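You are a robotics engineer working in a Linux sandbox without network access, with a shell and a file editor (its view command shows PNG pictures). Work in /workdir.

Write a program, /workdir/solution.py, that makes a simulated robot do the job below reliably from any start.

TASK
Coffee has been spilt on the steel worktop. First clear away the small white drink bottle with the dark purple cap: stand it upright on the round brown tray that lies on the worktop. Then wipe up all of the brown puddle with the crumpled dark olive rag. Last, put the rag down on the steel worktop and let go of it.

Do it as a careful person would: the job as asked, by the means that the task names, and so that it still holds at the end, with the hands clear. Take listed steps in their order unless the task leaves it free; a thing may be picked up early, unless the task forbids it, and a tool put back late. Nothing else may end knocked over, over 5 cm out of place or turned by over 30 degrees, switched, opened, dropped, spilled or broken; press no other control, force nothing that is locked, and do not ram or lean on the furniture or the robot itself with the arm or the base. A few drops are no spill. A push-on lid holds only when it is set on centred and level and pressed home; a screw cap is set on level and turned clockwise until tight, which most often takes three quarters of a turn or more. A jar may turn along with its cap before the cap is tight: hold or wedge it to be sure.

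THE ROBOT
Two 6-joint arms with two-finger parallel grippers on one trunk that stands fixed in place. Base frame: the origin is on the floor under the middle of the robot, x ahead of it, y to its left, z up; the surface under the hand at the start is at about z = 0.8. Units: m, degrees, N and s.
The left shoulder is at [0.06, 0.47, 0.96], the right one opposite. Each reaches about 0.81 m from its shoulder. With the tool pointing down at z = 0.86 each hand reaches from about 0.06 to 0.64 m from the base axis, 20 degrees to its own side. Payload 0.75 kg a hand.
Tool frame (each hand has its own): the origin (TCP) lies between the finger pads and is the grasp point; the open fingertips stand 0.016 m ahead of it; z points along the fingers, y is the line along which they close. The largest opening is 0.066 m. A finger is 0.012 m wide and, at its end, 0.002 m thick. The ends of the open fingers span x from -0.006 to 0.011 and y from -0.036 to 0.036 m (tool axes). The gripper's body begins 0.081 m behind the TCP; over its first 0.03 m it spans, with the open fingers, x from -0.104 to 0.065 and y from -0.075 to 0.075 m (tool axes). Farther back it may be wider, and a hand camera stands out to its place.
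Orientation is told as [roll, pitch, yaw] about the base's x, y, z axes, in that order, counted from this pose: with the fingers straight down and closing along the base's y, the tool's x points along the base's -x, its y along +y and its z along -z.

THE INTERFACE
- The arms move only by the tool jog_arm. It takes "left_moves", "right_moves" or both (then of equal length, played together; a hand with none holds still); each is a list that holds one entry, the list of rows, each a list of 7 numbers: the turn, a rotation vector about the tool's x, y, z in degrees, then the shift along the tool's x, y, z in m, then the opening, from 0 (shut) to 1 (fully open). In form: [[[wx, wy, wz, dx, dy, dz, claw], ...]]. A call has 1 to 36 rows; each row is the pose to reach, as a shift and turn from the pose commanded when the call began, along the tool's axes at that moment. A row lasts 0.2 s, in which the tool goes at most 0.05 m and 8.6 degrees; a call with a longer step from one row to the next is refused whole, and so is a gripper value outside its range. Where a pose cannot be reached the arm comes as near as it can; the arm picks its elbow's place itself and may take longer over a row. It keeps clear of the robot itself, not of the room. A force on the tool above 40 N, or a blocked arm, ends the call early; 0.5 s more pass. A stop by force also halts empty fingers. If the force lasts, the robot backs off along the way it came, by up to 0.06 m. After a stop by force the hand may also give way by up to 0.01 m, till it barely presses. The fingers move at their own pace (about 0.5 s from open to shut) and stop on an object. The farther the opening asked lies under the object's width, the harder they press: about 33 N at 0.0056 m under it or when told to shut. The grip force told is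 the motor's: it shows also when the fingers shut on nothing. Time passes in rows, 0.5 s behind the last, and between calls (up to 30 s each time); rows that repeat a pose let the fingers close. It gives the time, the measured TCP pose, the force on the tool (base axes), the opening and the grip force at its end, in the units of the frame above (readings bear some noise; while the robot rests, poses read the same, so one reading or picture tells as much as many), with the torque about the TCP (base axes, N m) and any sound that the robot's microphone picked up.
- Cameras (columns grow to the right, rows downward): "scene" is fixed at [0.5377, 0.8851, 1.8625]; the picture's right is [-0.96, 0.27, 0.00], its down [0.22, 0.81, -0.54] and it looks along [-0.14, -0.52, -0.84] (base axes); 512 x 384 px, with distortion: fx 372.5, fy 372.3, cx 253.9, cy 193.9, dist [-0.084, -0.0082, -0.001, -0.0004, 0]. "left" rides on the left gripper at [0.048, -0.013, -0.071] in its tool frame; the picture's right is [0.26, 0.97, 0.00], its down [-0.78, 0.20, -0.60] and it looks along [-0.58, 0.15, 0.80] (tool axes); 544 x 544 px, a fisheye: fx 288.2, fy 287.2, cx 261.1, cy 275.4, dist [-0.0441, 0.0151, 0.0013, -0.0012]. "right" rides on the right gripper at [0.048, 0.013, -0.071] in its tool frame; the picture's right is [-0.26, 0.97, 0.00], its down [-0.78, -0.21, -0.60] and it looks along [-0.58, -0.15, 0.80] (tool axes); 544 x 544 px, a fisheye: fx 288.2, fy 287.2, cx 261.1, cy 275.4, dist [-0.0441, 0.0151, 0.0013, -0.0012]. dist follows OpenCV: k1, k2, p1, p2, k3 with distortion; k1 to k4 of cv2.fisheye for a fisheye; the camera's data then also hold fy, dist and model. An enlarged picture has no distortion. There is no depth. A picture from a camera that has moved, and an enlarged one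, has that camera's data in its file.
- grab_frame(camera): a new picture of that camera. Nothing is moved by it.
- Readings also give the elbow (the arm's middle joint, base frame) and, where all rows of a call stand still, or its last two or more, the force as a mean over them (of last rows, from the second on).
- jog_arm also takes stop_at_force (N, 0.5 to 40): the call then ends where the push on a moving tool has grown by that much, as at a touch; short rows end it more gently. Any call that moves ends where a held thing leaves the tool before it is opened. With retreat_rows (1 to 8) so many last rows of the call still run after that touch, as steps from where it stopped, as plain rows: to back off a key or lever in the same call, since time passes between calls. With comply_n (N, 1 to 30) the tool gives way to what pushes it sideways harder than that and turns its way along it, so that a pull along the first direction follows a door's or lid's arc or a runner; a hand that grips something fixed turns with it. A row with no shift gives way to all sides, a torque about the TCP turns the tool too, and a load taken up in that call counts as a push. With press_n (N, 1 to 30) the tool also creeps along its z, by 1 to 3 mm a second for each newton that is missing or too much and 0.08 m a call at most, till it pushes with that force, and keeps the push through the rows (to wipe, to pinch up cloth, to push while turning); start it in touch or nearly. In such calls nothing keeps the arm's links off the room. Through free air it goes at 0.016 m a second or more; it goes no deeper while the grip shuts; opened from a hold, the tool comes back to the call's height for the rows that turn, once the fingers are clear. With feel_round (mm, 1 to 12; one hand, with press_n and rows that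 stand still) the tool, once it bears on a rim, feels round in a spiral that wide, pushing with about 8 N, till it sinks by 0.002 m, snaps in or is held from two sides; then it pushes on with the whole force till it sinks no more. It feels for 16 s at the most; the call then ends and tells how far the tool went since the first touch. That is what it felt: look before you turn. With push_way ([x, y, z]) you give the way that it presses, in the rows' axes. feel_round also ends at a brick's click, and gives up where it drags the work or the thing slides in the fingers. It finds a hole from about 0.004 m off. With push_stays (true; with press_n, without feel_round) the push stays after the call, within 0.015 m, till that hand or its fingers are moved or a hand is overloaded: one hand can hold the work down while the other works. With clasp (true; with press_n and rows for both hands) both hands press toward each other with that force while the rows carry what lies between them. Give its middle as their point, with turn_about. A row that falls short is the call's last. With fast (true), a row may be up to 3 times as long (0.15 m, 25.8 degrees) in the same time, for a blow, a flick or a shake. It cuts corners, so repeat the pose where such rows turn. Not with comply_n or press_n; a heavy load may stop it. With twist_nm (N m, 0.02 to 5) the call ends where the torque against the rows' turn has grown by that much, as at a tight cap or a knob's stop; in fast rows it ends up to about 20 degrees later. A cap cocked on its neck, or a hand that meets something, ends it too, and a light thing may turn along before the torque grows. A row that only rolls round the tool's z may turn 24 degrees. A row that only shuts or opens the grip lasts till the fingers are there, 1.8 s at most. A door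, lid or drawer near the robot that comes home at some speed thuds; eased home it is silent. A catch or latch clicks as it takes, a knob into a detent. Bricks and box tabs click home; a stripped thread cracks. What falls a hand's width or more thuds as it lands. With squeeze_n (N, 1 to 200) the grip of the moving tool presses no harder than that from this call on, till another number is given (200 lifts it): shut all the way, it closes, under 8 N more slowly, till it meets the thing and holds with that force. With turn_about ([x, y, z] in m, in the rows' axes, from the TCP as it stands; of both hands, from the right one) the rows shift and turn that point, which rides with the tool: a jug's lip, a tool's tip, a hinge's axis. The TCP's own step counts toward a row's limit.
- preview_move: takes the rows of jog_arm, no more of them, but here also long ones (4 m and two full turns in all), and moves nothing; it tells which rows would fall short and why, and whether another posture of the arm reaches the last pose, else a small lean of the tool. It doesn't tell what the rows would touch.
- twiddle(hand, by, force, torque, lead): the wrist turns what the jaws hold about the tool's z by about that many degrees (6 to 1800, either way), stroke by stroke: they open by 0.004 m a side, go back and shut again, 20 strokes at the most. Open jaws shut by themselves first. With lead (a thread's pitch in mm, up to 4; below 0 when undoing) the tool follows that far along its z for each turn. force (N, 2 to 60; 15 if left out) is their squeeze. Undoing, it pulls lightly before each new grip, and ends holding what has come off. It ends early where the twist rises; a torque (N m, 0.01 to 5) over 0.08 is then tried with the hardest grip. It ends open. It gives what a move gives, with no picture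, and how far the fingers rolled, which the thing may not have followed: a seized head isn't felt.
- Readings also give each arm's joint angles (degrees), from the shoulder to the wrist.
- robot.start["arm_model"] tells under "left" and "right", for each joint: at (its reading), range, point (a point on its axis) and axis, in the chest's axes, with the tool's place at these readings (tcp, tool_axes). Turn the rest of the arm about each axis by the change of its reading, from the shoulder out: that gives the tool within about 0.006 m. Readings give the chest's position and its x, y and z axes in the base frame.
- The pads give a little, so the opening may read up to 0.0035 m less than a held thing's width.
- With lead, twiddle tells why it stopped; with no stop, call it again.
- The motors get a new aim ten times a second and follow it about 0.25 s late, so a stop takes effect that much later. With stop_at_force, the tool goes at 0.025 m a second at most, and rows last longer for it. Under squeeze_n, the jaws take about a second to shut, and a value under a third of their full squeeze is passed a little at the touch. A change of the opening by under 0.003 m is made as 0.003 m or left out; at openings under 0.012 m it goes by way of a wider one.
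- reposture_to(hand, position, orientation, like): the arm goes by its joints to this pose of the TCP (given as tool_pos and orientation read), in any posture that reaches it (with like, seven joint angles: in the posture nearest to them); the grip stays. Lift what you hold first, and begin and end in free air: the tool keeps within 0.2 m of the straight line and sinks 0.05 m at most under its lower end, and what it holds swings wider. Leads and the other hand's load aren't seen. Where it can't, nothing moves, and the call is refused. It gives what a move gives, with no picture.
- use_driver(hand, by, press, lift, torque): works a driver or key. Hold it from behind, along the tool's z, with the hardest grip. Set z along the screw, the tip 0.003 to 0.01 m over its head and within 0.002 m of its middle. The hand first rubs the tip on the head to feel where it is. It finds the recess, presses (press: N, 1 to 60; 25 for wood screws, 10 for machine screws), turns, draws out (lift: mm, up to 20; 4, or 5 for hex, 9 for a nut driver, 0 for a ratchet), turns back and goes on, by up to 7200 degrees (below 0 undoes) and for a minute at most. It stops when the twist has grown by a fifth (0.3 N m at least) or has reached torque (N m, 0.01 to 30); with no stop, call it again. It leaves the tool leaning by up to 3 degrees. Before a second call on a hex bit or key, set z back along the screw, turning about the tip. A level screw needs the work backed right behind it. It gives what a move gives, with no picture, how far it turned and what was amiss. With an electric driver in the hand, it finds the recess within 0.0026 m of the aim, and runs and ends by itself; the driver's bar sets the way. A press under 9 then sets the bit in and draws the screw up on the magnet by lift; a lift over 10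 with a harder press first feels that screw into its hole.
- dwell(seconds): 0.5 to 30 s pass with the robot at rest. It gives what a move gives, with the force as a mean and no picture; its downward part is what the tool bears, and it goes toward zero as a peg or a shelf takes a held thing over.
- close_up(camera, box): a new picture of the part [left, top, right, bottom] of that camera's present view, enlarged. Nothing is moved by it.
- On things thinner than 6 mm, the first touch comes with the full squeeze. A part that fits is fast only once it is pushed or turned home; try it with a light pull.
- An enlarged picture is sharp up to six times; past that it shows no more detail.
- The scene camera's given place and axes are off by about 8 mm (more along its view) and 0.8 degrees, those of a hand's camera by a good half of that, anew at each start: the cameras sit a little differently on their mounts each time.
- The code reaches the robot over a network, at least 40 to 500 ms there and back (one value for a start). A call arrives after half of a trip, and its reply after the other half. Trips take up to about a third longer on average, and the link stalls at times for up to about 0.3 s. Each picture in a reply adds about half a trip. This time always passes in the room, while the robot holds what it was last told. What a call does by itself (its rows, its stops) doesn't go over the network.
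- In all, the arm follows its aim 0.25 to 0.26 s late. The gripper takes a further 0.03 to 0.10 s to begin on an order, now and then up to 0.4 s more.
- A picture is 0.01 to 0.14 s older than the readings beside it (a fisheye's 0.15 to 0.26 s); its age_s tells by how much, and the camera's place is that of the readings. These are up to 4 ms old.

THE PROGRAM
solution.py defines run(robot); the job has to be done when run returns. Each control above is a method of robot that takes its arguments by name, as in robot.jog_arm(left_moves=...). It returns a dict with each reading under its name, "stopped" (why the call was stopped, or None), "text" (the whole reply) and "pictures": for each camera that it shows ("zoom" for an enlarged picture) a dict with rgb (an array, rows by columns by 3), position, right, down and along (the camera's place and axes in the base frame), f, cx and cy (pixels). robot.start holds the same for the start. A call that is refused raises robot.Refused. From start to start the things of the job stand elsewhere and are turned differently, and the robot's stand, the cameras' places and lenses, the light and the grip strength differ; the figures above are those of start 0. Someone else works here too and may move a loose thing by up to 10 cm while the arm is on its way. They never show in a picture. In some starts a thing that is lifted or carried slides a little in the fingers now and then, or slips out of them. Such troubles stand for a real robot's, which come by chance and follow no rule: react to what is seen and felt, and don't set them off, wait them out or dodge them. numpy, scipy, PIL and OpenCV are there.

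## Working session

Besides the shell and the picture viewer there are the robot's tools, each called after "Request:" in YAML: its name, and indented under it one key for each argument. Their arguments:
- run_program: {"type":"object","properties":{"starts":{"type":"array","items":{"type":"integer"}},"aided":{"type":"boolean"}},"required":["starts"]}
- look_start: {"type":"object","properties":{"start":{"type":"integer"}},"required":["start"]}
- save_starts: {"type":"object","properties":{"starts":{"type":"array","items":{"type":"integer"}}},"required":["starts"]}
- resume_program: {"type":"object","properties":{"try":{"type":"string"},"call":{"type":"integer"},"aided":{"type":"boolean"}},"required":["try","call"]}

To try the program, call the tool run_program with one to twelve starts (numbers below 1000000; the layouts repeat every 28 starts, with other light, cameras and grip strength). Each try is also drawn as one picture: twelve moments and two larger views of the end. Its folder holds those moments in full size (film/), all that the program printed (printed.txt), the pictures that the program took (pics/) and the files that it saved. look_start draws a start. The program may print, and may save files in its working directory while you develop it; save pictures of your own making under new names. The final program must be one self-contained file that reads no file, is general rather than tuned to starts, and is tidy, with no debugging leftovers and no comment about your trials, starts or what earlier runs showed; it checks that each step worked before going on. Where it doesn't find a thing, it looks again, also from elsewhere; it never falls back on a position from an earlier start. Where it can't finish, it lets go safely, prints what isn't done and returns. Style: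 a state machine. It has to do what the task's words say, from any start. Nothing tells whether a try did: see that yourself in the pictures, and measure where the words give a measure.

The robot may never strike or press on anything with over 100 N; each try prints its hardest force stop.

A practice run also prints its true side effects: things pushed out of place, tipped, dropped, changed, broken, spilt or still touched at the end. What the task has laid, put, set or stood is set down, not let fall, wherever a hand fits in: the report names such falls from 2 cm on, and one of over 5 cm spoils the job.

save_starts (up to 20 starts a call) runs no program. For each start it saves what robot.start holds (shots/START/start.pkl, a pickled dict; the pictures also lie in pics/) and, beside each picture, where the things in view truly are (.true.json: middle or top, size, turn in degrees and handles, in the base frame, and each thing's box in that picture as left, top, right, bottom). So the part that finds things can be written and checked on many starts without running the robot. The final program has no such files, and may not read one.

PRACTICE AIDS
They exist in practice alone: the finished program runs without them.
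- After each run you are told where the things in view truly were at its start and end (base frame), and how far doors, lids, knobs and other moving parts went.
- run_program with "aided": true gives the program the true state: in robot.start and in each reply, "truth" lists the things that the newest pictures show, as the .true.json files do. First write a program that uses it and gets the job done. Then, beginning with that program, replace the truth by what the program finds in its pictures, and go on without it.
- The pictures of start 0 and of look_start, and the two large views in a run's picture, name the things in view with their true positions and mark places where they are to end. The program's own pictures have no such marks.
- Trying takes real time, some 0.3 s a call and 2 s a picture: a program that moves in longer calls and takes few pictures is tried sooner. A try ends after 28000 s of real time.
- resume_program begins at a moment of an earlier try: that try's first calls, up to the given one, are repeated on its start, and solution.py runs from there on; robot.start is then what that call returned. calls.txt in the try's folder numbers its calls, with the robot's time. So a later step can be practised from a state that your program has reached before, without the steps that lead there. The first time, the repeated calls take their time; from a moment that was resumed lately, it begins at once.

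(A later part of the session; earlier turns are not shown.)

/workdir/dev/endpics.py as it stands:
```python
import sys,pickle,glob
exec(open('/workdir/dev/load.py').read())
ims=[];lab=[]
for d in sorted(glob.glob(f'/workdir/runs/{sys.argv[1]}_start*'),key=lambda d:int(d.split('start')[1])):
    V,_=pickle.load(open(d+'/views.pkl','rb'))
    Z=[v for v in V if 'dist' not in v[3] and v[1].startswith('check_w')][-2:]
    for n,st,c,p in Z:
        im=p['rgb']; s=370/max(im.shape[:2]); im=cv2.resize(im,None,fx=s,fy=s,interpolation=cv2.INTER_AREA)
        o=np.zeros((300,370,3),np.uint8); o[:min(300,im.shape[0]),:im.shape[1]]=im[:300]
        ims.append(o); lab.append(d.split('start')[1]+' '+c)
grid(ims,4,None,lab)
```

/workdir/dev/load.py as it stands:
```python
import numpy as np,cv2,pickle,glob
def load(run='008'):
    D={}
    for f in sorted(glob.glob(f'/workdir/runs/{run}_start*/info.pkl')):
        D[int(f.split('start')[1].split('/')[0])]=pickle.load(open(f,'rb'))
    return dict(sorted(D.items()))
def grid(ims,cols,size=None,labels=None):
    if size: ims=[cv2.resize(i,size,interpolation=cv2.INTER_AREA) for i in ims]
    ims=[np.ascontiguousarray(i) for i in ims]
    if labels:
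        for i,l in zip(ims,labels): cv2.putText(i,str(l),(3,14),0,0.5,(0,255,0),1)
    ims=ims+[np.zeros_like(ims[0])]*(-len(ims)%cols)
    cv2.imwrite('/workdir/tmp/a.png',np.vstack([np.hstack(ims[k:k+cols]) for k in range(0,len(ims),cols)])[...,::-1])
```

Request:
run_program:
  starts: [16,18,23,9,40,41,42,43]
  aided: true

```text
start 16: the program ran to its end; ended at 155 s after 77 calls; force stops 0; side effects: none; picture: runs/012_start16/film.png
truly, at the start (base frame, m): yoghurt drink bottle middle [0.453, -0.073, 0.893], turned -178.0 degrees; serving tray middle [0.565, 0.159, 0.812], turned -2.0 degrees; wiping rag middle [0.578, -0.125, 0.814], its own corners [[0.513, -0.073, 0.802], [0.602, -0.043, 0.802], [0.583, -0.036, 0.804], [0.509, -0.235, 0.811]], 31% lying open; steel worktop top [0.55, 0.2, 0.8], turned -90.0 degrees; bottle cap middle [0.453, -0.073, 0.98], turned -178.0 degrees; mint sprig middle [0.723, -0.233, 0.837], turned -90.0 degrees; bottle cap middle [0.736, -0.303, 0.949], turned -110.0 degrees
truly, at the end (base frame, m): yoghurt drink bottle middle [0.546, 0.134, 0.898], turned -155.0 degrees; serving tray middle [0.565, 0.159, 0.812], turned -2.0 degrees; wiping rag middle [0.575, -0.157, 0.816], its own corners [[0.562, -0.109, 0.802], [0.594, -0.081, 0.802], [0.57, -0.079, 0.802], [0.512, -0.177, 0.802]], 25% lying open; steel worktop top [0.55, 0.2, 0.8], turned -90.0 degrees; scale power key middle [0.49, -0.413, 0.823], slid to -0.0 (shut 0.0, open 0.002); scale tare key middle [0.509, -0.547, 0.823], slid to -0.0 (shut 0.0, open 0.002); coffee cup middle [0.361, 0.713, 0.834], turned -178.0 degrees; bar scale middle [0.556, -0.472, 0.815], turned -82.0 degrees; bottle cap middle [0.678, -0.49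, 1.106], turned 20.0 degrees; coffee cup middle [0.558, 0.578, 0.834], turned -117.0 degrees; saucer middle [0.571, 0.439, 0.81], turned -90.0 degrees; blood orange syrup bottle middle [0.678, -0.49, 0.957], turned 20.0 degrees; bottle cap middle [0.714, -0.396, 1.034], turned -98.0 degrees
truly, parts that move: scale tare key slides from 0 (shut) to 2 (open) mm: -0 at the start, -0 to -0 on the way, -0 at the end; scale power key slides from 0 (shut) to 2 (open) mm: -0 at the start, -0 to -0 on the way, -0 at the end
Done: the bottle stands on the tray, the puddle is wiped up, the rag is put down.
find_bott@0 hover_by_@6 grasp_cap@8 carry_bot@15 set_bottl@22 check_bot@28 find_spil@32 locate_ra@34 pinch_rag@38 wipe@49 put_rag_d@60 check_wor@69 t 154.9

start 18: the program ran to its end; ended at 176 s after 80 calls; force stops 0; side effects: none; picture: runs/012_start18/film.png
truly, at the start (base frame, m): yoghurt drink bottle middle [0.453, -0.013, 0.893], turned -9.0 degrees; serving tray middle [0.53, 0.23, 0.812], turned -90.0 degrees; wiping rag middle [0.578, -0.075, 0.814], its own corners [[0.513, -0.023, 0.802], [0.602, 0.007, 0.802], [0.583, 0.015, 0.804], [0.509, -0.185, 0.811]], 31% lying open; steel worktop top [0.55, 0.25, 0.8], turned -90.0 degrees; bottle cap middle [0.453, -0.013, 0.98], turned -9.0 degrees; scale power key middle [0.49, -0.362, 0.823], slid to -0.0 (shut 0.0, open 0.002); saucer middle [0.57, 0.489, 0.81], turned -90.0 degrees; mint sprig middle [0.723, -0.183, 0.837], turned -90.0 degrees; bottle cap middle [0.736, -0.253, 0.949], turned -110.0 degrees; ribbed glass middle [0.723, -0.183, 0.836], turned -90.0 degrees; bar scale middle [0.556, -0.422, 0.815], turned -82.0 degrees
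truly, at the end (base frame, m): yoghurt drink bottle middle [0.551, 0.236, 0.898], turned 21.0 degrees; serving tray middle [0.53, 0.23, 0.812], turned -90.0 degrees; wiping rag middle [0.581, -0.088, 0.815], its own corners [[0.54, -0.062, 0.802], [0.566, -0.004, 0.802], [0.564, -0.006, 0.808], [0.529, -0.12, 0.802]], 27% lying open; steel worktop top [0.55, 0.25, 0.8], turned -90.0 degrees; scale tare key middle [0.509, -0.497, 0.823], slid to -0.0 (shut 0.0, open 0.002); scale power key middle [0.49, -0.362, 0.823], slid to -0.0 (shut 0.0, open 0.002); bottle cap middle [0.551, 0.236, 0.985], turned 21.0 degrees; bar scale middle [0.556, -0.422, 0.815], turned -82.0 degrees; bottle cap middle [0.678, -0.44, 1.106], turned 20.0 degrees; coffee cup middle [0.361, 0.763, 0.834], turned -178.0 degrees; saucer middle [0.57, 0.489, 0.81], turned -90.0 degrees; coffee cup middle [0.558, 0.628, 0.834], turned -117.0 degrees; blood orange syrup bottle middle [0.678, -0.44, 0.957], turned 20.0 degrees
truly, parts that move: scale power key slides from 0 (shut) to 2 (open) mm: -0 at the start, -0 to -0 on the way, -0 at the end; scale tare key slides from 0 (shut) to 2 (open) mm: -0 at the start, -0 to -0 on the way, -0 at the end
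Done: the bottle stands on the tray, the puddle is wiped up, the rag is put down.
find_bott@0 hover_by_@6 grasp_cap@8 carry_bot@14 set_bottl@23 check_bot@29 find_spil@33 locate_ra@37 pinch_rag@41 wipe@52 put_rag_d@63 check_wor@72 t 176.2

start 23: the program ran to its end; ended at 157 s after 82 calls; force stops 0; side effects: none; picture: runs/012_start23/film.png
truly, at the start (base frame, m): yoghurt drink bottle middle [0.395, -0.094, 0.893], turned 92.0 degrees; serving tray middle [0.48, 0.13, 0.812], turned -90.0 degrees; wiping rag middle [0.528, -0.175, 0.814], its own corners [[0.463, -0.123, 0.802], [0.552, -0.093, 0.802], [0.533, -0.085, 0.804], [0.459, -0.285, 0.811]], 31% lying open; steel worktop top [0.5, 0.15, 0.8], turned -90.0 degrees; bottle cap middle [0.395, -0.094, 0.98], turned 93.0 degrees; scale power key middle [0.44, -0.462, 0.823], slid to -0.0 (shut 0.0, open 0.002); bottle cap middle [0.686, -0.353, 0.949], turned -110.0 degrees; bottle cap middle [0.664, -0.446, 1.034], turned -98.0 degrees; mint sprig middle [0.673, -0.283, 0.837], turned -90.0 degrees; ribbed glass middle [0.673, -0.283, 0.836], turned -90.0 degrees; bar spoon middle [0.736, -0.225, 0.959], turned 132.0 degrees; steel muddler middle [0.719, -0.254, 0.883], turned -90.0 degrees; squeeze bottle middle [0.686, -0.353, 0.869], turned -110.0 degrees; coconut milk bottle middle [0.664, -0.446, 0.919], turned -98.0 degrees; bar scale middle [0.506, -0.522, 0.815], turned -82.0 degrees; long muddler middle [0.772, -0.229, 0.977], turned -90.0 degrees
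truly, at the end (base frame, m): yoghurt drink bottle middle [0.479, 0.12, 0.898], turned 110.0 degrees; serving tray middle [0.48, 0.13, 0.812], turned -90.0 degrees; wiping rag middle [0.531, -0.179, 0.814], its own corners [[0.488, -0.116, 0.803], [0.541, -0.097, 0.802], [0.523, -0.098, 0.802], [0.457, -0.195, 0.802]], 29% lying open; steel worktop top [0.5, 0.15, 0.8], turned -90.0 degrees; scale power key middle [0.44, -0.462, 0.823], slid to -0.0 (shut 0.0, open 0.002); coffee cup middle [0.311, 0.663, 0.834], turned -178.0 degrees; scale tare key middle [0.459, -0.597, 0.823], slid to -0.0 (shut 0.0, open 0.002); bottle cap middle [0.628, -0.54, 1.106], turned 20.0 degrees; coffee cup middle [0.508, 0.528, 0.834], turned -117.0 degrees; bar scale middle [0.506, -0.522, 0.815], turned -82.0 degrees; bottle cap middle [0.664, -0.446, 1.034], turned -98.0 degrees; saucer middle [0.52, 0.389, 0.81], turned -90.0 degrees; blood orange syrup bottle middle [0.628, -0.54, 0.957], turned 20.0 degrees; coffee cup middle [0.495, 0.698, 0.834], turned -156.0 degrees; bottle cap middle [0.479, 0.12, 0.985], turned 110.0 degrees; coconut milk bottle middle [0.664, -0.446, 0.919], turned -98.0 degrees
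truly, parts that move: scale power key slides from 0 (shut) to 2 (open) mm: -0 at the start, -0 to -0 on the way, -0 at the end; scale tare key slides from 0 (shut) to 2 (open) mm: -0 at the start, -0 to -0 on the way, -0 at the end
Done: the bottle stands on the tray, the puddle is wiped up, the rag is put down.
find_bott@0 hover_by_@5 grasp_cap@7 carry_bot@18 set_bottl@25 check_bot@31 find_spil@35 locate_ra@39 pinch_rag@43 wipe@55 put_rag_d@66 check_wor@74 t 157.2

start 9: the program ran to its end; ended at 161 s after 75 calls; force stops 0; side effects: none; picture: runs/012_start9/film.png
truly, at the start (base frame, m): yoghurt drink bottle middle [0.407, -0.045, 0.893], turned 5.0 degrees; serving tray middle [0.48, 0.18, 0.812], turned -90.0 degrees; wiping rag middle [0.528, -0.125, 0.814], its own corners [[0.463, -0.073, 0.802], [0.552, -0.043, 0.802], [0.533, -0.035, 0.804], [0.459, -0.235, 0.811]], 31% lying open; steel worktop top [0.5, 0.2, 0.8], turned -90.0 degrees; bottle cap middle [0.407, -0.045, 0.98], turned 5.0 degrees; scale power key middle [0.44, -0.412, 0.823], slid to -0.0 (shut 0.0, open 0.002); saucer middle [0.52, 0.439, 0.81], turned -90.0 degrees
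truly, at the end (base frame, m): yoghurt drink bottle middle [0.453, 0.172, 0.898], turned 20.0 degrees; serving tray middle [0.48, 0.18, 0.812], turned -90.0 degrees; wiping rag middle [0.52, -0.13, 0.815], its own corners [[0.497, -0.078, 0.802], [0.558, -0.06, 0.802], [0.531, -0.049, 0.802], [0.455, -0.131, 0.802]], 27% lying open; steel worktop top [0.5, 0.2, 0.8], turned -90.0 degrees; scale power key middle [0.44, -0.412, 0.823], slid to -0.0 (shut 0.0, open 0.002); scale tare key middle [0.459, -0.547, 0.823], slid to -0.0 (shut 0.0, open 0.002); bottle cap middle [0.628, -0.49, 1.106], turned 20.0 degrees; coffee cup middle [0.311, 0.713, 0.834], turned -178.0 degrees; bar scale middle [0.506, -0.472, 0.815], turned -82.0 degrees; bottle cap middle [0.453, 0.172, 0.985], turned 20.0 degrees; coffee cup middle [0.508, 0.578, 0.834], turned -117.0 degrees; saucer middle [0.52, 0.439, 0.81], turned -90.0 degrees; blood orange syrup bottle middle [0.628, -0.49, 0.957], turned 20.0 degrees; bottle cap middle [0.664, -0.396, 1.034], turned -98.0 degrees; bottle cap middle [0.648, -0.668, 1.034], turned -145.0 degrees; coconut milk bottle middle [0.664, -0.396, 0.919], turned -98.0 degrees
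truly, parts that move: scale power key slides from 0 (shut) to 2 (open) mm: -0 at the start, -0 to -0 on the way, -0 at the end; scale tare key slides from 0 (shut) to 2 (open) mm: -0 at the start, -0 to -0 on the way, -0 at the end
Done: the bottle stands on the tray, the puddle is wiped up, the rag is put down.
find_bott@0 hover_by_@4 grasp_cap@6 carry_bot@12 set_bottl@20 check_bot@26 find_spil@30 locate_ra@34 pinch_rag@36 wipe@47 put_rag_d@58 check_wor@67 t 160.4

start 40: the program ran to its end; ended at 173 s after 78 calls; force stops 0; side effects: none; picture: runs/012_start40/film.png
truly, at the start (base frame, m): yoghurt drink bottle middle [0.415, -0.061, 0.893], turned 83.0 degrees; serving tray middle [0.48, 0.23, 0.812], turned -90.0 degrees; wiping rag middle [0.528, -0.075, 0.814], its own corners [[0.463, -0.023, 0.802], [0.552, 0.007, 0.802], [0.533, 0.014, 0.804], [0.459, -0.185, 0.811]], 31% lying open; steel worktop top [0.5, 0.25, 0.8], turned -90.0 degrees; bottle cap middle [0.415, -0.061, 0.98], turned 83.0 degrees; scale power key middle [0.44, -0.363, 0.823], slid to -0.0 (shut 0.0, open 0.002); bottle cap middle [0.686, -0.253, 0.949], turned -110.0 degrees; mint sprig middle [0.673, -0.183, 0.837], turned -90.0 degrees; bottle cap middle [0.664, -0.346, 1.034], turned -98.0 degrees; ribbed glass middle [0.673, -0.183, 0.836], turned -90.0 degrees; bar spoon middle [0.736, -0.125, 0.959], turned 132.0 degrees; steel muddler middle [0.719, -0.154, 0.883], turned -90.0 degrees; squeeze bottle middle [0.686, -0.253, 0.869], turned -110.0 degrees; bar scale middle [0.506, -0.422, 0.815], turned -82.0 degrees; coconut milk bottle middle [0.664, -0.346, 0.919], turned -98.0 degrees; long muddler middle [0.772, -0.13, 0.977], turned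 -90.0 degrees
truly, at the end (base frame, m): yoghurt drink bottle middle [0.488, 0.225, 0.898], turned 110.0 degrees; serving tray middle [0.48, 0.23, 0.812], turned -90.0 degrees; wiping rag middle [0.521, -0.082, 0.814], its own corners [[0.489, -0.037, 0.802], [0.54, -0.004, 0.802], [0.515, -0.004, 0.807], [0.451, -0.092, 0.802]], 28% lying open; steel worktop top [0.5, 0.25, 0.8], turned -90.0 degrees; scale tare key middle [0.459, -0.497, 0.823], slid to -0.0 (shut 0.0, open 0.002); scale power key middle [0.44, -0.363, 0.823], slid to -0.0 (shut 0.0, open 0.002); bottle cap middle [0.488, 0.225, 0.985], turned 110.0 degrees; bottle cap middle [0.628, -0.44, 1.106], turned 20.0 degrees; bar scale middle [0.506, -0.422, 0.815], turned -82.0 degrees; saucer middle [0.521, 0.489, 0.81], turned -90.0 degrees; blood orange syrup bottle middle [0.628, -0.44, 0.957], turned 20.0 degrees; coffee cup middle [0.508, 0.628, 0.834], turned -117.0 degrees; coffee cup middle [0.311, 0.763, 0.834], turned -178.0 degrees; bottle cap middle [0.648, -0.618, 1.034], turned -145.0 degrees; bottle cap middle [0.664, -0.346, 1.034], turned -98.0 degrees; bottle cap middle [0.72, -0.462, 1.081], turned -140.0 degrees
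truly, parts that move: scale power key slides from 0 (shut) to 2 (open) mm: -0 at the start, -0 to -0 on the way, -0 at the end; scale tare key slides from 0 (shut) to 2 (open) mm: -0 at the start, -0 to -0 on the way, -0 at the end
Done: the bottle stands on the tray, the puddle is wiped up, the rag is put down.
find_bott@0 hover_by_@5 grasp_cap@7 carry_bot@13 set_bottl@22 check_bot@28 find_spil@32 locate_ra@36 pinch_rag@40 wipe@50 put_rag_d@61 check_wor@70 t 173.1

start 41: the program ran to its end; ended at 173 s after 82 calls; force stops 0; side effects: none; picture: runs/012_start41/film.png
truly, at the start (base frame, m): yoghurt drink bottle middle [0.455, -0.012, 0.893], turned 85.0 degrees; serving tray middle [0.53, 0.23, 0.812], turned -90.0 degrees; wiping rag middle [0.578, -0.075, 0.814], its own corners [[0.513, -0.023, 0.802], [0.602, 0.007, 0.802], [0.583, 0.014, 0.804], [0.509, -0.185, 0.811]], 31% lying open; steel worktop top [0.55, 0.25, 0.8], turned -90.0 degrees; bottle cap middle [0.455, -0.012, 0.98], turned 85.0 degrees; tumbler middle [0.5, -0.87, 0.846], turned -90.0 degrees; bottle cap middle [0.698, -0.618, 1.034], turned -145.0 degrees; lemon juice bottle middle [0.698, -0.618, 0.919], turned -145.0 degrees; bar scale middle [0.556, -0.422, 0.815], turned -82.0 degrees; scale power key middle [0.49, -0.363, 0.823], slid to -0.0 (shut 0.0, open 0.002); blood orange syrup bottle middle [0.678, -0.44, 0.957], turned 20.0 degrees; bottle cap middle [0.678, -0.44, 1.106], turned 20.0 degrees; saucer middle [0.571, 0.489, 0.81], turned -90.0 degrees
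truly, at the end (base frame, m): yoghurt drink bottle middle [0.551, 0.236, 0.898], turned 112.0 degrees; serving tray middle [0.53, 0.23, 0.812], turned -90.0 degrees; wiping rag middle [0.58, -0.091, 0.815], its own corners [[0.529, -0.069, 0.802], [0.605, -0.009, 0.802], [0.585, -0.003, 0.802], [0.526, -0.118, 0.802]], 26% lying open; steel worktop top [0.55, 0.25, 0.8], turned -90.0 degrees; scale tare key middle [0.509, -0.497, 0.823], slid to -0.0 (shut 0.0, open 0.002); scale power key middle [0.49, -0.363, 0.823], slid to -0.0 (shut 0.0, open 0.002); bottle cap middle [0.551, 0.236, 0.985], turned 112.0 degrees; bar scale middle [0.556, -0.422, 0.815], turned -82.0 degrees; bottle cap middle [0.678, -0.44, 1.106], turned 20.0 degrees; coffee cup middle [0.361, 0.763, 0.834], turned -178.0 degrees; saucer middle [0.571, 0.489, 0.81], turned -90.0 degrees; coffee cup middle [0.558, 0.628, 0.834], turned -117.0 degrees; blood orange syrup bottle middle [0.678, -0.44, 0.957], turned 20.0 degrees
truly, parts that move: scale power key slides from 0 (shut) to 2 (open) mm: -0 at the start, -0 to -0 on the way, -0 at the end; scale tare key slides from 0 (shut) to 2 (open) mm: -0 at the start, -0 to -0 on the way, -0 at the end; right middle cupboard door turns from 0 (shut) to 108 (open) degrees: 0 at the start, 0 to 0 on the way, 0 at the end
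Done: the bottle stands on the tray, the puddle is wiped up, the rag is put down.
find_bott@0 hover_by_@6 grasp_cap@8 carry_bot@14 set_bottl@24 check_bot@30 find_spil@34 locate_ra@38 pinch_rag@42 wipe@54 put_rag_d@65 check_wor@74 t 172.7

start 42: the program ran to its end; ended at 159 s after 81 calls; force stops 0; side effects: none; picture: runs/012_start42/film.png
truly, at the start (base frame, m): yoghurt drink bottle middle [0.409, -0.004, 0.893], turned 71.0 degrees; serving tray middle [0.48, 0.23, 0.812], turned -90.0 degrees; wiping rag middle [0.528, -0.075, 0.814], its own corners [[0.463, -0.023, 0.802], [0.552, 0.007, 0.802], [0.533, 0.014, 0.804], [0.459, -0.185, 0.811]], 31% lying open; steel worktop top [0.5, 0.25, 0.8], turned -90.0 degrees; bottle cap middle [0.409, -0.004, 0.98], turned 71.0 degrees; scale power key middle [0.44, -0.363, 0.823], slid to -0.0 (shut 0.0, open 0.002); mint sprig middle [0.673, -0.183, 0.837], turned -90.0 degrees; bottle cap middle [0.686, -0.253, 0.949], turned -110.0 degrees; ribbed glass middle [0.673, -0.183, 0.836], turned -90.0 degrees; bar spoon middle [0.736, -0.125, 0.959], turned 132.0 degrees; steel muddler middle [0.719, -0.154, 0.883], turned -90.0 degrees; squeeze bottle middle [0.686, -0.253, 0.869], turned -110.0 degrees; bottle cap middle [0.664, -0.346, 1.034], turned -98.0 degrees; long muddler middle [0.772, -0.13, 0.977], turned -90.0 degrees; bar spoon middle [0.772, -0.056, 0.958], turned -8.0 degrees; coconut milk bottle middle [0.664, -0.346, 0.919], turned -98.0 degrees
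truly, at the end (base frame, m): yoghurt drink bottle middle [0.465, 0.162, 0.898], turned 86.0 degrees; serving tray middle [0.48, 0.23, 0.812], turned -90.0 degrees; wiping rag middle [0.54, -0.089, 0.816], its own corners [[0.507, -0.059, 0.802], [0.552, -0.004, 0.802], [0.534, -0.002, 0.802], [0.475, -0.117, 0.802]], 25% lying open; steel worktop top [0.5, 0.25, 0.8], turned -90.0 degrees; scale tare key middle [0.459, -0.497, 0.823], slid to -0.0 (shut 0.0, open 0.002); scale power key middle [0.44, -0.363, 0.823], slid to -0.0 (shut 0.0, open 0.002); bottle cap middle [0.628, -0.44, 1.106], turned 20.0 degrees; bar scale middle [0.506, -0.422, 0.815], turned -82.0 degrees; bottle cap middle [0.465, 0.162, 0.985], turned 86.0 degrees; saucer middle [0.521, 0.489, 0.81], turned -90.0 degrees; coffee cup middle [0.508, 0.628, 0.834], turned -117.0 degrees; blood orange syrup bottle middle [0.628, -0.44, 0.957], turned 20.0 degrees; coffee cup middle [0.311, 0.763, 0.834], turned -178.0 degrees; bottle cap middle [0.648, -0.618, 1.034], turned -145.0 degrees; bottle cap middle [0.664, -0.346, 1.034], turned -98.0 degrees; bottle cap middle [0.72, -0.462, 1.081], turned -140.0 degrees
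truly, parts that move: scale power key slides from 0 (shut) to 2 (open) mm: -0 at the start, -0 to -0 on the way, -0 at the end; scale tare key slides from 0 (shut) to 2 (open) mm: -0 at the start, -0 to -0 on the way, -0 at the end
STOP 22 carry_bottle stopped in row 6 (left hand): the held thing left the tool; the commanded pose is now the 
Done: the bottle stands on the tray, the puddle is wiped up, the rag is put down.
find_bott@0 hover_by_@5 grasp_cap@7 carry_bot@15 recover_b@22 find_bott@25 hover_by_@28 check_bot@30 find_spil@34 locate_ra@38 pinch_rag@42 wipe@53 put_rag_d@64 check_wor@73 t 158.7

start 43: the program ran to its end; ended at 181 s after 88 calls; force stops 1, the hardest at 40 N; side effects: none; picture: runs/012_start43/film.png
truly, at the start (base frame, m): yoghurt drink bottle middle [0.414, -0.124, 0.893], turned 92.0 degrees; serving tray middle [0.48, 0.13, 0.812], turned -90.0 degrees; wiping rag middle [0.528, -0.175, 0.814], its own corners [[0.463, -0.123, 0.802], [0.552, -0.093, 0.802], [0.533, -0.085, 0.804], [0.459, -0.285, 0.811]], 31% lying open; steel worktop top [0.5, 0.15, 0.8], turned -90.0 degrees; bottle cap middle [0.414, -0.124, 0.98], turned 92.0 degrees
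truly, at the end (base frame, m): yoghurt drink bottle middle [0.504, 0.115, 0.898], turned 113.0 degrees; serving tray middle [0.484, 0.146, 0.812], turned -90.0 degrees; wiping rag middle [0.537, -0.188, 0.814], its own corners [[0.479, -0.166, 0.802], [0.555, -0.105, 0.802], [0.536, -0.101, 0.802], [0.5, -0.228, 0.802]], 25% lying open; steel worktop top [0.5, 0.15, 0.8], turned -90.0 degrees; scale power key middle [0.44, -0.462, 0.823], slid to -0.0 (shut 0.0, open 0.002); coffee cup middle [0.311, 0.663, 0.834], turned -178.0 degrees; scale tare key middle [0.459, -0.597, 0.823], slid to -0.0 (shut 0.0, open 0.002); bottle cap middle [0.628, -0.54, 1.106], turned 20.0 degrees; bar scale middle [0.506, -0.522, 0.815], turned -82.0 degrees; coffee cup middle [0.508, 0.528, 0.834], turned -117.0 degrees; bottle cap middle [0.664, -0.446, 1.034], turned -98.0 degrees; saucer middle [0.521, 0.39, 0.81], turned -90.0 degrees; blood orange syrup bottle middle [0.628, -0.54, 0.957], turned 20.0 degrees; coffee cup middle [0.495, 0.698, 0.834], turned -156.0 degrees; coconut milk bottle middle [0.664, -0.446, 0.919], turned -98.0 degrees; bottle cap middle [0.504, 0.115, 0.985], turned 113.0 degrees
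truly, parts that move: scale power key slides from 0 (shut) to 2 (open) mm: -0 at the start, -0 to -0 on the way, -0 at the end; scale tare key slides from 0 (shut) to 2 (open) mm: -0 at the start, -0 to -0 on the way, -0 at the end
STOP 25 carry_bottle stopped in row 3 (left hand): the force on the tool passed its limit at 40 N (the readings
Done: the bottle stands on the tray, the puddle is wiped up, the rag is put down.
find_bott@0 hover_by_@5 grasp_cap@7 carry_bot@23 set_bottl@31 check_bot@37 find_spil@41 locate_ra@45 pinch_rag@49 wipe@61 put_rag_d@72 check_wor@80 t 181.2
```

```bash
cd /workdir && sed -n 1,62p runs/012_start43/trace.txt | cut -c1-230; echo; sed -n 1,55p runs/012_start42/trace.txt | cut -c1-230
```

```text
== find_bottle
  1 t3.4 r n14 d[-0.008 -0.346  0.005] [0.2733, -0.4709, 1.098] [0.8, 0.3, -0.2] F [10.7, 0.9, 5.1] op 0.066  
  2 t4.8 l n3 d[ 0.     0.    -0.039] [0.2718, 0.1021, 1.1037] [0.2, 0.1, 0.0] F [-10.3, 16.1, -12.8] op 0.066  
  3 t8.1 l n13 d[-0.008  0.038  0.004] [0.281, 0.1358, 1.091] [0.0, -23.5, -56.1] F [8.2, -12.9, 8.5] op 0.066  
  4 grab_frame {'camera': 'left'} [('yogh', [0.414, -0.124, 0.893], 0), ('serv', [0.48, 0.13, 0.812], 0), ('wipi', [0.528, -0.175, 0.814], None)]
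     find_cap [ 0.4004 -0.089   0.98  ]
     find_tray [0.47  0.15  0.805]
  5 grab_frame {'camera': 'scene'} [('yogh', [0.414, -0.124, 0.893], 0), ('serv', [0.48, 0.13, 0.812], 0), ('wipi', [0.528, -0.175, 0.814], None)]
     find_tray [0.5   0.12  0.805]
== hover_by_cap
  6 t11.2 l n8 d[-0.154 -0.023  0.088] [0.3577, -0.015, 1.0837] [0.0, -40.6, -58.8] F [-9.4, 15.1, -5.8] op 0.066  
  7 grab_frame {'camera': 'left'} [('yogh', [0.414, -0.124, 0.893], 0), ('serv', [0.48, 0.13, 0.812], 0), ('wipi', [0.528, -0.175, 0.814], None)]
     find_cap [ 0.4097 -0.1063  0.98  ]
== grasp_cap
  8 t14.2 l n9 d[-0.013 -0.003  0.097] [0.3948, -0.0826, 1.0179] [-0.1, -40.5, -58.9] F [-13.3, 22.5, -7.0] op 0.066  
  9 t15.3 l n2 d[ 0.003  0.    -0.003] [0.3943, -0.0811, 1.0165] [0.2, -39.8, -58.5] F [-1.9, 4.7, -2.0] op 0.066  
  10 t16.4 l n2 d[ 0.001  0.    -0.003] [0.3927, -0.0801, 1.0118] [0.1, -39.3, -59.0] F [8.0, -14.6, 6.2] op 0.066  
  11 t17.6 l n2 d[-0.003  0.001 -0.006] [0.3922, -0.08, 1.0099] [-0.1, -39.2, -58.8] F [11.1, -19.5, 4.8] op 0.066  
  12 t18.7 l n2 d[-0.005  0.001 -0.007] [0.3923, -0.0788, 1.0123] [-0.1, -39.6, -58.9] F [14.5, -25.3, 3.9] op 0.066  
  13 t19.8 l n2 d[-0.004  0.001 -0.004] [0.3933, -0.0777, 1.0151] [0.1, -39.8, -58.7] F [1.4, -3.5, -7.1] op 0.066  
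  14 grab_frame {'camera': 'left'} [('yogh', [0.414, -0.124, 0.893], 0), ('serv', [0.48, 0.13, 0.812], 0), ('wipi', [0.528, -0.175, 0.814], None)]
     find_cap [ 0.4214 -0.1223  0.9704]
  15 t22.4 l n7 d[-0.012  0.001  0.068] [0.4207, -0.1227, 0.999] [0.1, -42.1, -58.5] F [-18.6, 29.0, -7.2] op 0.066  
  16 t23.9 l n4 d[0.019 0.001 0.021] [0.4228, -0.1227, 0.975] [0.0, -40.4, -59.1] F [3.1, -5.9, 7.3] op 0.066  
  17 t25.1 l n2 d[ 0.004 -0.001  0.003] [0.4225, -0.122, 0.9679] [-0.3, -40.0, -58.4] F [5.0, -7.4, 7.1] op 0.066  
  18 grab_frame {'camera': 'left'} [('yogh', [0.414, -0.124, 0.893], 0), ('serv', [0.48, 0.13, 0.812], 0), ('wipi', [0.528, -0.175, 0.814], None)]
     find_cap [ 0.4224 -0.1236  0.9729]
  19 t26.6 l n2 d[-0.004 -0.001 -0.003] [0.4222, -0.1214, 0.97] [0.1, -39.7, -58.7] F [-16.1, 30.0, -6.9] op 0.066  
  20 t27.8 l n2 d[-0.003 -0.001 -0.001] [0.4232, -0.1236, 0.9723] [0.1, -39.7, -58.7] F [-15.0, 26.5, -4.9] op 0.066  
  21 grab_frame {'camera': 'left'} [('yogh', [0.414, -0.124, 0.893], 0), ('serv', [0.48, 0.13, 0.812], 0), ('wipi', [0.528, -0.175, 0.814], None)]
     find_cap [ 0.4218 -0.1225  0.9736]
  22 t30.3 l n6 d[0. 0. 0.] [0.4227, -0.1254, 0.9723] [-0.1, -40.3, -58.6] F [-8.7, 14.2, -0.2] op 0.0363  
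  23 t31.3 l n1 d[0. 0. 0.] [0.4224, -0.1253, 0.9723] [-0.1, -40.2, -58.6] F [-7.8, 12.8, -0.8] op 0.0363  
== carry_bottle
  24 t33.2 l n6 d[-0.026 -0.    -0.031] [0.4222, -0.125, 1.0064] [0.1, -39.4, -59.0] F [-8.1, 16.3, -5.7] op 0.0363  
  25 t34.5 l n3 d[ 0.006  0.015 -0.013] [0.4239, -0.1154, 0.9859] [-0.2, -37.5, -57.9] F [-12.2, 20.2, -5.8] op 0.036 stopped in row 3 (left hand): the force on the tool passed its limit at 40 N (the readings are from after the st
  26 t36.8 l n8 d[ 0.02   0.053 -0.049] [0.4413, -0.0563, 0.9845] [-1.3, -38.3, -52.8] F [18.5, -28.7, -1.3] op 0.036  
  27 t38.5 l n5 d[-0.014  0.007 -0.024] [0.4492, -0.0453, 1.0102] [0.7, -39.9, -53.7] F [10.2, -13.9, -7.4] op 0.036  
  28 t40.7 l n7 d[ 0.031  0.057 -0.028] [0.4703, 0.0223, 1.0163] [-0.4, -40.4, -47.6] F [19.3, -20.4, -0.5] op 0.036  
  29 t42.9 l n7 d[ 0.03   0.06  -0.021] [0.4889, 0.0884, 1.0138] [-0.7, -40.5, -41.0] F [17.9, -17.1, -1.1] op 0.036  
  30 t44.4 l n4 d[ 0.01   0.031 -0.007] [0.5012, 0.1217, 1.0113] [-0.5, -40.1, -38.0] F [17.2, -12.5, -2.0] op 0.036  
  31 grab_frame {'camera': 'scene'} [('yogh', [0.496, 0.122, 0.933], 3), ('serv', [0.484, 0.146, 0.812], 0), ('wipi', [0.528, -0.175, 0.814], None)]
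     find_tray [0.5   0.13  0.805]
== set_bottle_down
  32 t48.3 l n14 d[0. 0. 0.] [0.5014, 0.1221, 0.9933] [-0.6, -42.7, -37.8] F [2.4, -1.5, 4.3] op 0.036  
  33 t51.8 l n14 d[0. 0. 0.] [0.5025, 0.1211, 0.979] [-0.6, -43.4, -37.8] F [4.0, -3.7, 5.9] op 0.0357  
  34 t55.4 l n14 d[0. 0. 0.] [0.5028, 0.1209, 0.9789] [-0.6, -43.6, -37.8] F [-0.2, -1.7, 5.1] op 0.0357  
  35 t58.3 l n6 d[0. 0. 0.] [0.5029, 0.1207, 0.979] [-0.7, -43.6, -37.7] F [-1.6, 0.7, 0.5] op 0.0657  
  36 t59.2 l n1 d[0. 0. 0.] [0.5029, 0.1207, 0.979] [-0.7, -43.7, -37.7] F [-1.1, 0.3, -0.2] op 0.0657  
  37 t61.0 l n5 d[-0.  -0.  -0.1] [0.4511, 0.1623, 1.0352] [-0.6, -42.2, -37.8] F [13.9, -10.2, 0.6] op 0.0657  
== check_bottle
  38 grab_frame {'camera': 'left'} [('yogh', [0.504, 0.115, 0.898], 0), ('serv', [0.484, 0.146, 0.812], 0), ('wipi', [0.528, -0.175, 0.814], None)]
     find_cap [0.5108 0.1163 0.9754]
  39 t62.9 l n4 d[-0.044 -0.001 -0.048] [0.4491, 0.1635, 1.0933] [-0.6, -41.4, -37.8] F [0.8, -0.1, -8.7] op 0.0657  
  40 t66.6 l n15 d[ 0.243  0.13  -0.224] [0.2733, 0.4713, 1.1066] [-1.5, -1.6, -0.2] F [12.2, -1.6, 5.9] op 0.0657  
  41 grab_frame {'camera': 'scene'} [('yogh', [0.504, 0.115, 0.898], 0), ('serv', [0.484, 0.146, 0.812], 0), ('wipi', [0.528, -0.175, 0.814], None)]
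     find_tray [0.5   0.135 0.805]
== find_spill
  42 t70.6 r n14 d[-0.086  0.32   0.062] [0.3583, -0.1521, 1.0372] [-0.3, 0.5, 46.4] F [-8.8, -10.8, -6.0] op 0.066  
  43 grab_frame {'camera': 'right'} [('yogh', [0.504, 0.115, 0.898], 0), ('serv', [0.484, 0.146, 0.812], 0), ('wipi', [0.528, -0.175, 0.814], None)]
     find_puddle [ 0.33 -0.19] core [ 0.324 -0.181] A65 d0.034 r0.32 y0.58 l-0.79 e1.00
  44 t72.3 r n3 d[ 0.047 -0.006 -0.002] [0.3321, -0.1872, 1.031] [-0.3, 1.4, 46.5] F [10.8, 12.4, 4.0] op 0.066  

== find_bottle
  1 t1.4 r n4 d[ 0.001 -0.001 -0.078] [0.3462, -0.0696, 1.105] [-0.2, 0.1, 0.0] F [-14.7, -20.4, -14.0] op 0.066  
  2 t5.4 r n17 d[ 0.076 -0.4    0.007] [0.2727, -0.4705, 1.096] [0.4, 0.4, 0.0] F [10.8, 1.5, 5.7] op 0.066  
  3 t8.6 l n13 d[ 0.03  -0.033 -0.017] [0.2824, 0.1387, 1.0939] [0.2, -24.0, -55.8] F [8.4, -13.8, 7.9] op 0.066  
  4 grab_frame {'camera': 'left'} [('yogh', [0.409, -0.004, 0.893], 0), ('serv', [0.48, 0.23, 0.812], 0), ('wipi', [0.528, -0.075, 0.814], None)]
     find_cap [ 0.4171 -0.0122  0.98  ]
     find_tray [0.5   0.225 0.805]
  5 grab_frame {'camera': 'scene'} [('yogh', [0.409, -0.004, 0.893], 0), ('serv', [0.48, 0.23, 0.812], 0), ('wipi', [0.528, -0.075, 0.814], None)]
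     find_tray [0.47  0.2   0.805]
== hover_by_cap
  6 t10.8 l n6 d[-0.104  0.023  0.07 ] [0.3631, 0.0516, 1.0833] [-0.3, -40.9, -54.0] F [-10.0, 13.6, -4.7] op 0.066  
  7 grab_frame {'camera': 'left'} [('yogh', [0.409, -0.004, 0.893], 0), ('serv', [0.48, 0.23, 0.812], 0), ('wipi', [0.528, -0.075, 0.814], None)]
     find_cap [ 0.4144 -0.0132  0.9779]
== grasp_cap
  8 t13.2 l n8 d[0.006 0.004 0.084] [0.3953, 0.0127, 1.0137] [0.1, -40.0, -53.7] F [-11.8, 14.7, -3.1] op 0.066  
  9 grab_frame {'camera': 'left'} [('yogh', [0.409, -0.004, 0.893], 0), ('serv', [0.48, 0.23, 0.812], 0), ('wipi', [0.528, -0.075, 0.814], None)]
     find_cap [ 0.4101 -0.0116  0.9794]
  10 t15.0 l n5 d[ 0.    -0.003  0.045] [0.4127, -0.0106, 0.9814] [0.0, -39.7, -53.6] F [-11.7, 14.9, -1.3] op 0.066  
  11 t16.0 l n2 d[ 0.002 -0.003  0.001] [0.4141, -0.0128, 0.9833] [0.1, -40.6, -53.6] F [-1.3, 4.9, 2.8] op 0.066  
  12 t17.0 l n2 d[ 0.005 -0.003  0.001] [0.4114, -0.012, 0.9778] [-0.3, -40.2, -53.6] F [5.7, -5.7, 6.5] op 0.066  
  13 grab_frame {'camera': 'left'} [('yogh', [0.409, -0.004, 0.893], 0), ('serv', [0.48, 0.23, 0.812], 0), ('wipi', [0.528, -0.075, 0.814], None)]
     find_cap [ 0.4088 -0.0105  0.9792]
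  14 t19.2 l n6 d[0. 0. 0.] [0.4113, -0.0123, 0.9782] [0.7, -40.2, -55.1] F [1.4, -1.9, 5.0] op 0.0361  
  15 t20.0 l n1 d[0. 0. 0.] [0.4113, -0.0123, 0.9782] [0.7, -40.2, -55.1] F [1.4, -2.0, 4.4] op 0.0361  
== carry_bottle
  16 t22.0 l n7 d[-0.026  0.    -0.031] [0.4092, -0.011, 0.9935] [-0.3, -37.5, -54.0] F [-5.9, 7.1, -11.1] op 0.0359  
  17 t23.6 l n5 d[-0.017  0.001 -0.018] [0.4125, -0.0133, 1.0056] [1.1, -38.8, -55.1] F [8.1, -8.2, -7.2] op 0.0359  
  18 t24.8 l n3 d[-0.007 -0.    -0.011] [0.4106, -0.0142, 1.0226] [0.5, -40.8, -55.3] F [12.8, -18.2, -2.8] op 0.0359  
  19 t26.0 l n3 d[ 0.013  0.015 -0.005] [0.4159, 0.0039, 1.0191] [0.8, -40.4, -53.9] F [15.8, -21.6, -0.7] op 0.0359  
  20 t28.0 l n7 d[ 0.034  0.055 -0.027] [0.4348, 0.0713, 1.0186] [0.0, -40.3, -47.6] F [15.1, -16.5, -2.0] op 0.0359  
  21 t30.0 l n7 d[ 0.029  0.059 -0.024] [0.4512, 0.1395, 1.0201] [0.1, -40.5, -40.6] F [16.2, -14.5, -2.1] op 0.0359  
  22 t32.2 l n7 d[ 0.02   0.058 -0.015] [0.4685, 0.1957, 1.0258] [0.2, -41.5, -34.7] F [3.3, -2.3, 2.2] op 0.0 stopped in row 6 (left hand): the held thing left the tool; the commanded pose is now the measured one 
== recover_bottle
  23 t34.8 l n6 d[0. 0. 0.] [0.4681, 0.1959, 1.0254] [0.2, -41.4, -34.7] F [1.5, -1.3, 1.3] op 0.0658  
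  24 t35.6 l n1 d[0. 0. 0.] [0.4681, 0.1959, 1.0254] [0.2, -41.4, -34.7] F [0.7, -0.6, 0.8] op 0.0658  
  25 t37.2 l n5 d[ 0.   0.  -0.1] [0.416, 0.2306, 1.095] [0.2, -41.1, -34.8] F [11.2, -10.9, 3.2] op 0.0658  
== find_bottle
  26 t39.4 l n8 d[ 0.042 -0.152 -0.044] [0.2758, 0.1488, 1.1083] [0.8, -25.6, -56.4] F [-6.0, 12.4, -10.4] op 0.0658  
  27 grab_frame {'camera': 'left'} [('yogh', [0.465, 0.162, 0.898], 0), ('serv', [0.48, 0.23, 0.812], 0), ('wipi', [0.528, -0.075, 0.814], None)]
     find_cap [0.4848 0.1565 0.98  ]
     find_tray [0.505 0.22  0.805]
  28 grab_frame {'camera': 'scene'} [('yogh', [0.465, 0.162, 0.898], 0), ('serv', [0.48, 0.23, 0.812], 0), ('wipi', [0.528, -0.075, 0.814], None)]
     find_tray [0.47  0.205 0.805]
== hover_by_cap
  29 t42.1 l n8 d[-0.017  0.151  0.051] [0.4226, 0.1932, 1.0756] [-0.3, -40.5, -36.6] F [0.8, -1.9, 8.3] op 0.0658  
  30 grab_frame {'camera': 'left'} [('yogh', [0.465, 0.162, 0.898], 0), ('serv', [0.48, 0.23, 0.812], 0), ('wipi', [0.528, -0.075, 0.814], None)]
     find_cap [0.4719 0.1563 0.9834]
== check_bottle
  31 grab_frame {'camera': 'left'} [('yogh', [0.465, 0.162, 0.898], 0), ('serv', [0.48, 0.23, 0.812], 0), ('wipi', [0.528, -0.075, 0.814], None)]
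     find_cap [0.4719 0.1562 0.9831]
  32 t43.4 l n2 d[-0.016 -0.    -0.019] [0.423, 0.195, 1.0915] [-0.3, -39.5, -36.4] F [-10.0, 5.8, -9.0] op 0.0658  
  33 t46.6 l n13 d[ 0.216  0.13  -0.189] [0.2758, 0.4691, 1.0971] [-1.0, 0.0, 0.1] F [11.5, -2.0, 6.3] op 0.0658  
  34 grab_frame {'camera': 'scene'} [('yogh', [0.465, 0.162, 0.898], 0), ('serv', [0.48, 0.23, 0.812], 0), ('wipi', [0.528, -0.075, 0.814], None)]
     find_tray [0.47  0.205 0.805]
== find_spill
```

```bash
cd /workdir && python3 dev/endpics.py 012
```

```text
(no output)
```

View /workdir/tmp/a.png

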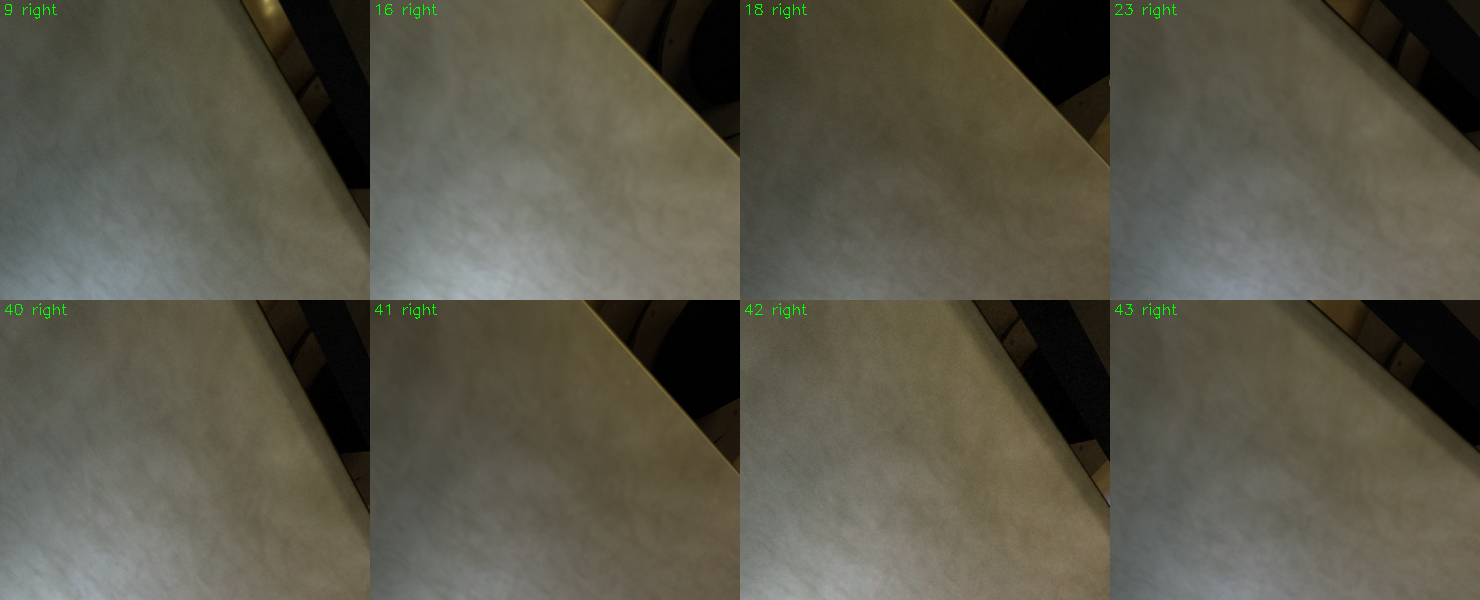

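```bash
cd /workdir && cat > dev/t_force.py <<'EOF'
import re,glob,sys,numpy as np
from scipy.spatial.transform import Rotation as R
S={"l":np.array([0.06,0.47,0.96]),"r":np.array([0.06,-0.47,0.96])}
rows=[]
for f in sum([glob.glob(f"runs/{r}_start*/trace.txt") for r in sys.argv[1:]],[]):
    st=""
    for l in open(f):
        if l.startswith("=="): st=l[3:].strip()
        m=re.match(r"\s+(\d+) t\S+ (.) n\d+ d\[.*?\] (\[.*?\]) (\[.*?\]) F (\[.*?\])",l)
        if m:
            p,o,F=(np.array(eval(m.group(i))) for i in (3,4,5))
            A=R.from_euler("xyz",o,degrees=True).as_matrix()@np.diag([-1,1,-1])
            rows.append((m.group(2),np.linalg.norm(p-0.2*A[:,2]-S[m.group(2)]),np.linalg.norm(F),st,f))
for h in "lr":
    d=np.array([(r[1],r[2]) for r in rows if r[0]==h])
    for lo in np.arange(0.42,0.61,0.01):
        s=d[(d[:,0]>=lo)&(d[:,0]<lo+0.01),1]
        if len(s): print(h,f"{lo:.2f}",len(s),f"med {np.median(s):.0f} max {s.max():.0f}")
EOF
python3 dev/t_force.py 011 012; grep -h -A12 "== carry_bottle" runs/012_start16/trace.txt | cut -c1-200; python3 - <<'EOF'
import pickle
s=pickle.load(open('/workdir/shots/0/start.pkl','rb'))
for j in s['arm_model']['left']['joints'] if isinstance(s['arm_model']['left'],dict) and 'joints' in s['arm_model']['left'] else [s['arm_model']['left']]: print(j)
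EOF
```

```text
l 0.42 19 med 9 max 21
l 0.43 10 med 9 max 22
l 0.44 48 med 8 max 22
l 0.45 28 med 8 max 22
l 0.46 23 med 16 max 23
l 0.47 10 med 20 max 23
l 0.48 18 med 18 max 25
l 0.49 16 med 22 max 26
l 0.50 11 med 19 max 28
l 0.51 22 med 19 max 29
l 0.52 27 med 21 max 28
l 0.53 35 med 19 max 30
l 0.54 36 med 20 max 30
l 0.55 46 med 22 max 35
l 0.56 24 med 29 max 36
l 0.57 9 med 18 max 31
l 0.58 3 med 11 max 35
l 0.59 5 med 24 max 35
l 0.60 1 med 19 max 19
r 0.42 2 med 20 max 20
r 0.43 4 med 18 max 19
r 0.44 1 med 18 max 18
r 0.45 3 med 18 max 20
r 0.46 8 med 18 max 19
r 0.47 6 med 16 max 18
r 0.48 4 med 9 max 17
r 0.49 2 med 9 max 11
r 0.50 13 med 14 max 22
r 0.51 40 med 11 max 23
r 0.52 11 med 12 max 24
r 0.53 22 med 19 max 26
r 0.54 37 med 12 max 28
r 0.55 26 med 12 max 28
r 0.56 31 med 10 max 30
r 0.57 39 med 11 max 30
r 0.58 22 med 11 max 35
r 0.59 10 med 31 max 39
r 0.60 5 med 14 max 29
== carry_bottle
  16 t21.3 l n7 d[-0.028 -0.    -0.028] [0.4556, -0.079, 1.0139] [-0.1, -44.1, -54.2] F [-15.1, 22.2, -10.1] op 0.0366  
  17 t22.5 l n3 d[ 0.002  0.017 -0.013] [0.4624, -0.0654, 0.9925] [-0.3, -42.3, -52.8] F [21.3, -29.3, -0.4] op 0.0366  
  18 t24.1 l n5 d[-0.017  0.004 -0.024] [0.4631, -0.061, 1.0223] [0.0, -45.0, -52.8] F [20.9, -28.8, 1.8] op 0.0365  
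  19 t26.1 l n7 d[ 0.025  0.06  -0.024] [0.4902, 0.0064, 1.0224] [-0.7, -45.1, -47.2] F [15.1, -16.8, -4.0] op 0.0365  
  20 t28.1 l n7 d[ 0.021  0.064 -0.021] [0.5171, 0.0703, 1.0244] [-0.8, -44.9, -40.5] F [20.1, -17.2, -1.3] op 0.0365  
  21 t30.1 l n7 d[ 0.017  0.067 -0.014] [0.5454, 0.1343, 1.022] [-0.7, -45.2, -34.3] F [19.6, -14.0, -2.8] op 0.0365  
  22 grab_frame {'camera': 'scene'} [('yogh', [0.542, 0.137, 0.936], 1), ('serv', [0.565, 0.159, 0.812], 0), ('wipi', [0.578, -0.125, 0.814], None)]
     find_tray [0.555 0.16  0.805]
== set_bottle_down
  23 t33.6 l n14 d[0. 0. 0.] [0.5441, 0.1352, 1.0015] [-0.8, -47.2, -34.3] F [4.4, -4.4, 2.8] op 0.0365  
  24 t37.0 l n14 d[0. 0. 0.] [0.5457, 0.1342, 0.9854] [-0.8, -48.4, -34.3] F [1.4, -2.2, 7.4] op 0.0364  
  25 t40.4 l n14 d[0. 0. 0.] [0.5461, 0.134, 0.9853] [-0.8, -48.7, -34.2] F [1.6, -0.6, 7.2] op 0.0362  
{'at': [52.13, 18.17, 0.0, 72.56, -0.03, 90.05, 52.05], 'range': [[-175.0, 175.0], [-104.0, 70.0], [0.0, 0.0], [2.0, 178.0], [-175.0, 175.0], [-105.0, 126.0], [-175.0, 175.0]], 'point': [[0.06, 0.47, -0.0481], [0.06, 0.47, 0.0], [0.06, 0.47, 0.0], [0.1522, 0.3515, 0.2665], [0.2749, 0.1936, 0.2639], [0.3363, 0.1147, 0.2627], [0.3355, 0.1158, 0.1579]], 'axis': [[0.0, 0.0, -1.0], [0.7894, 0.6138, 0.0], [0.0, 0.0, 0.0], [0.7894, 0.6138, 0.0], [-0.6138, 0.7894, 0.0127], [0.7894, 0.6138, 0.0004], [0.008, -0.011, 0.9999]], 'slides': [False, False, False, False, False, False, False], 'tcp': [0.3348, 0.1169, 0.0629], 'tool_axes': [[-1.0, 0.0006, 0.0072], [0.0007, 0.9999, 0.011], [-0.0072, 0.011, -0.9999]]}
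```

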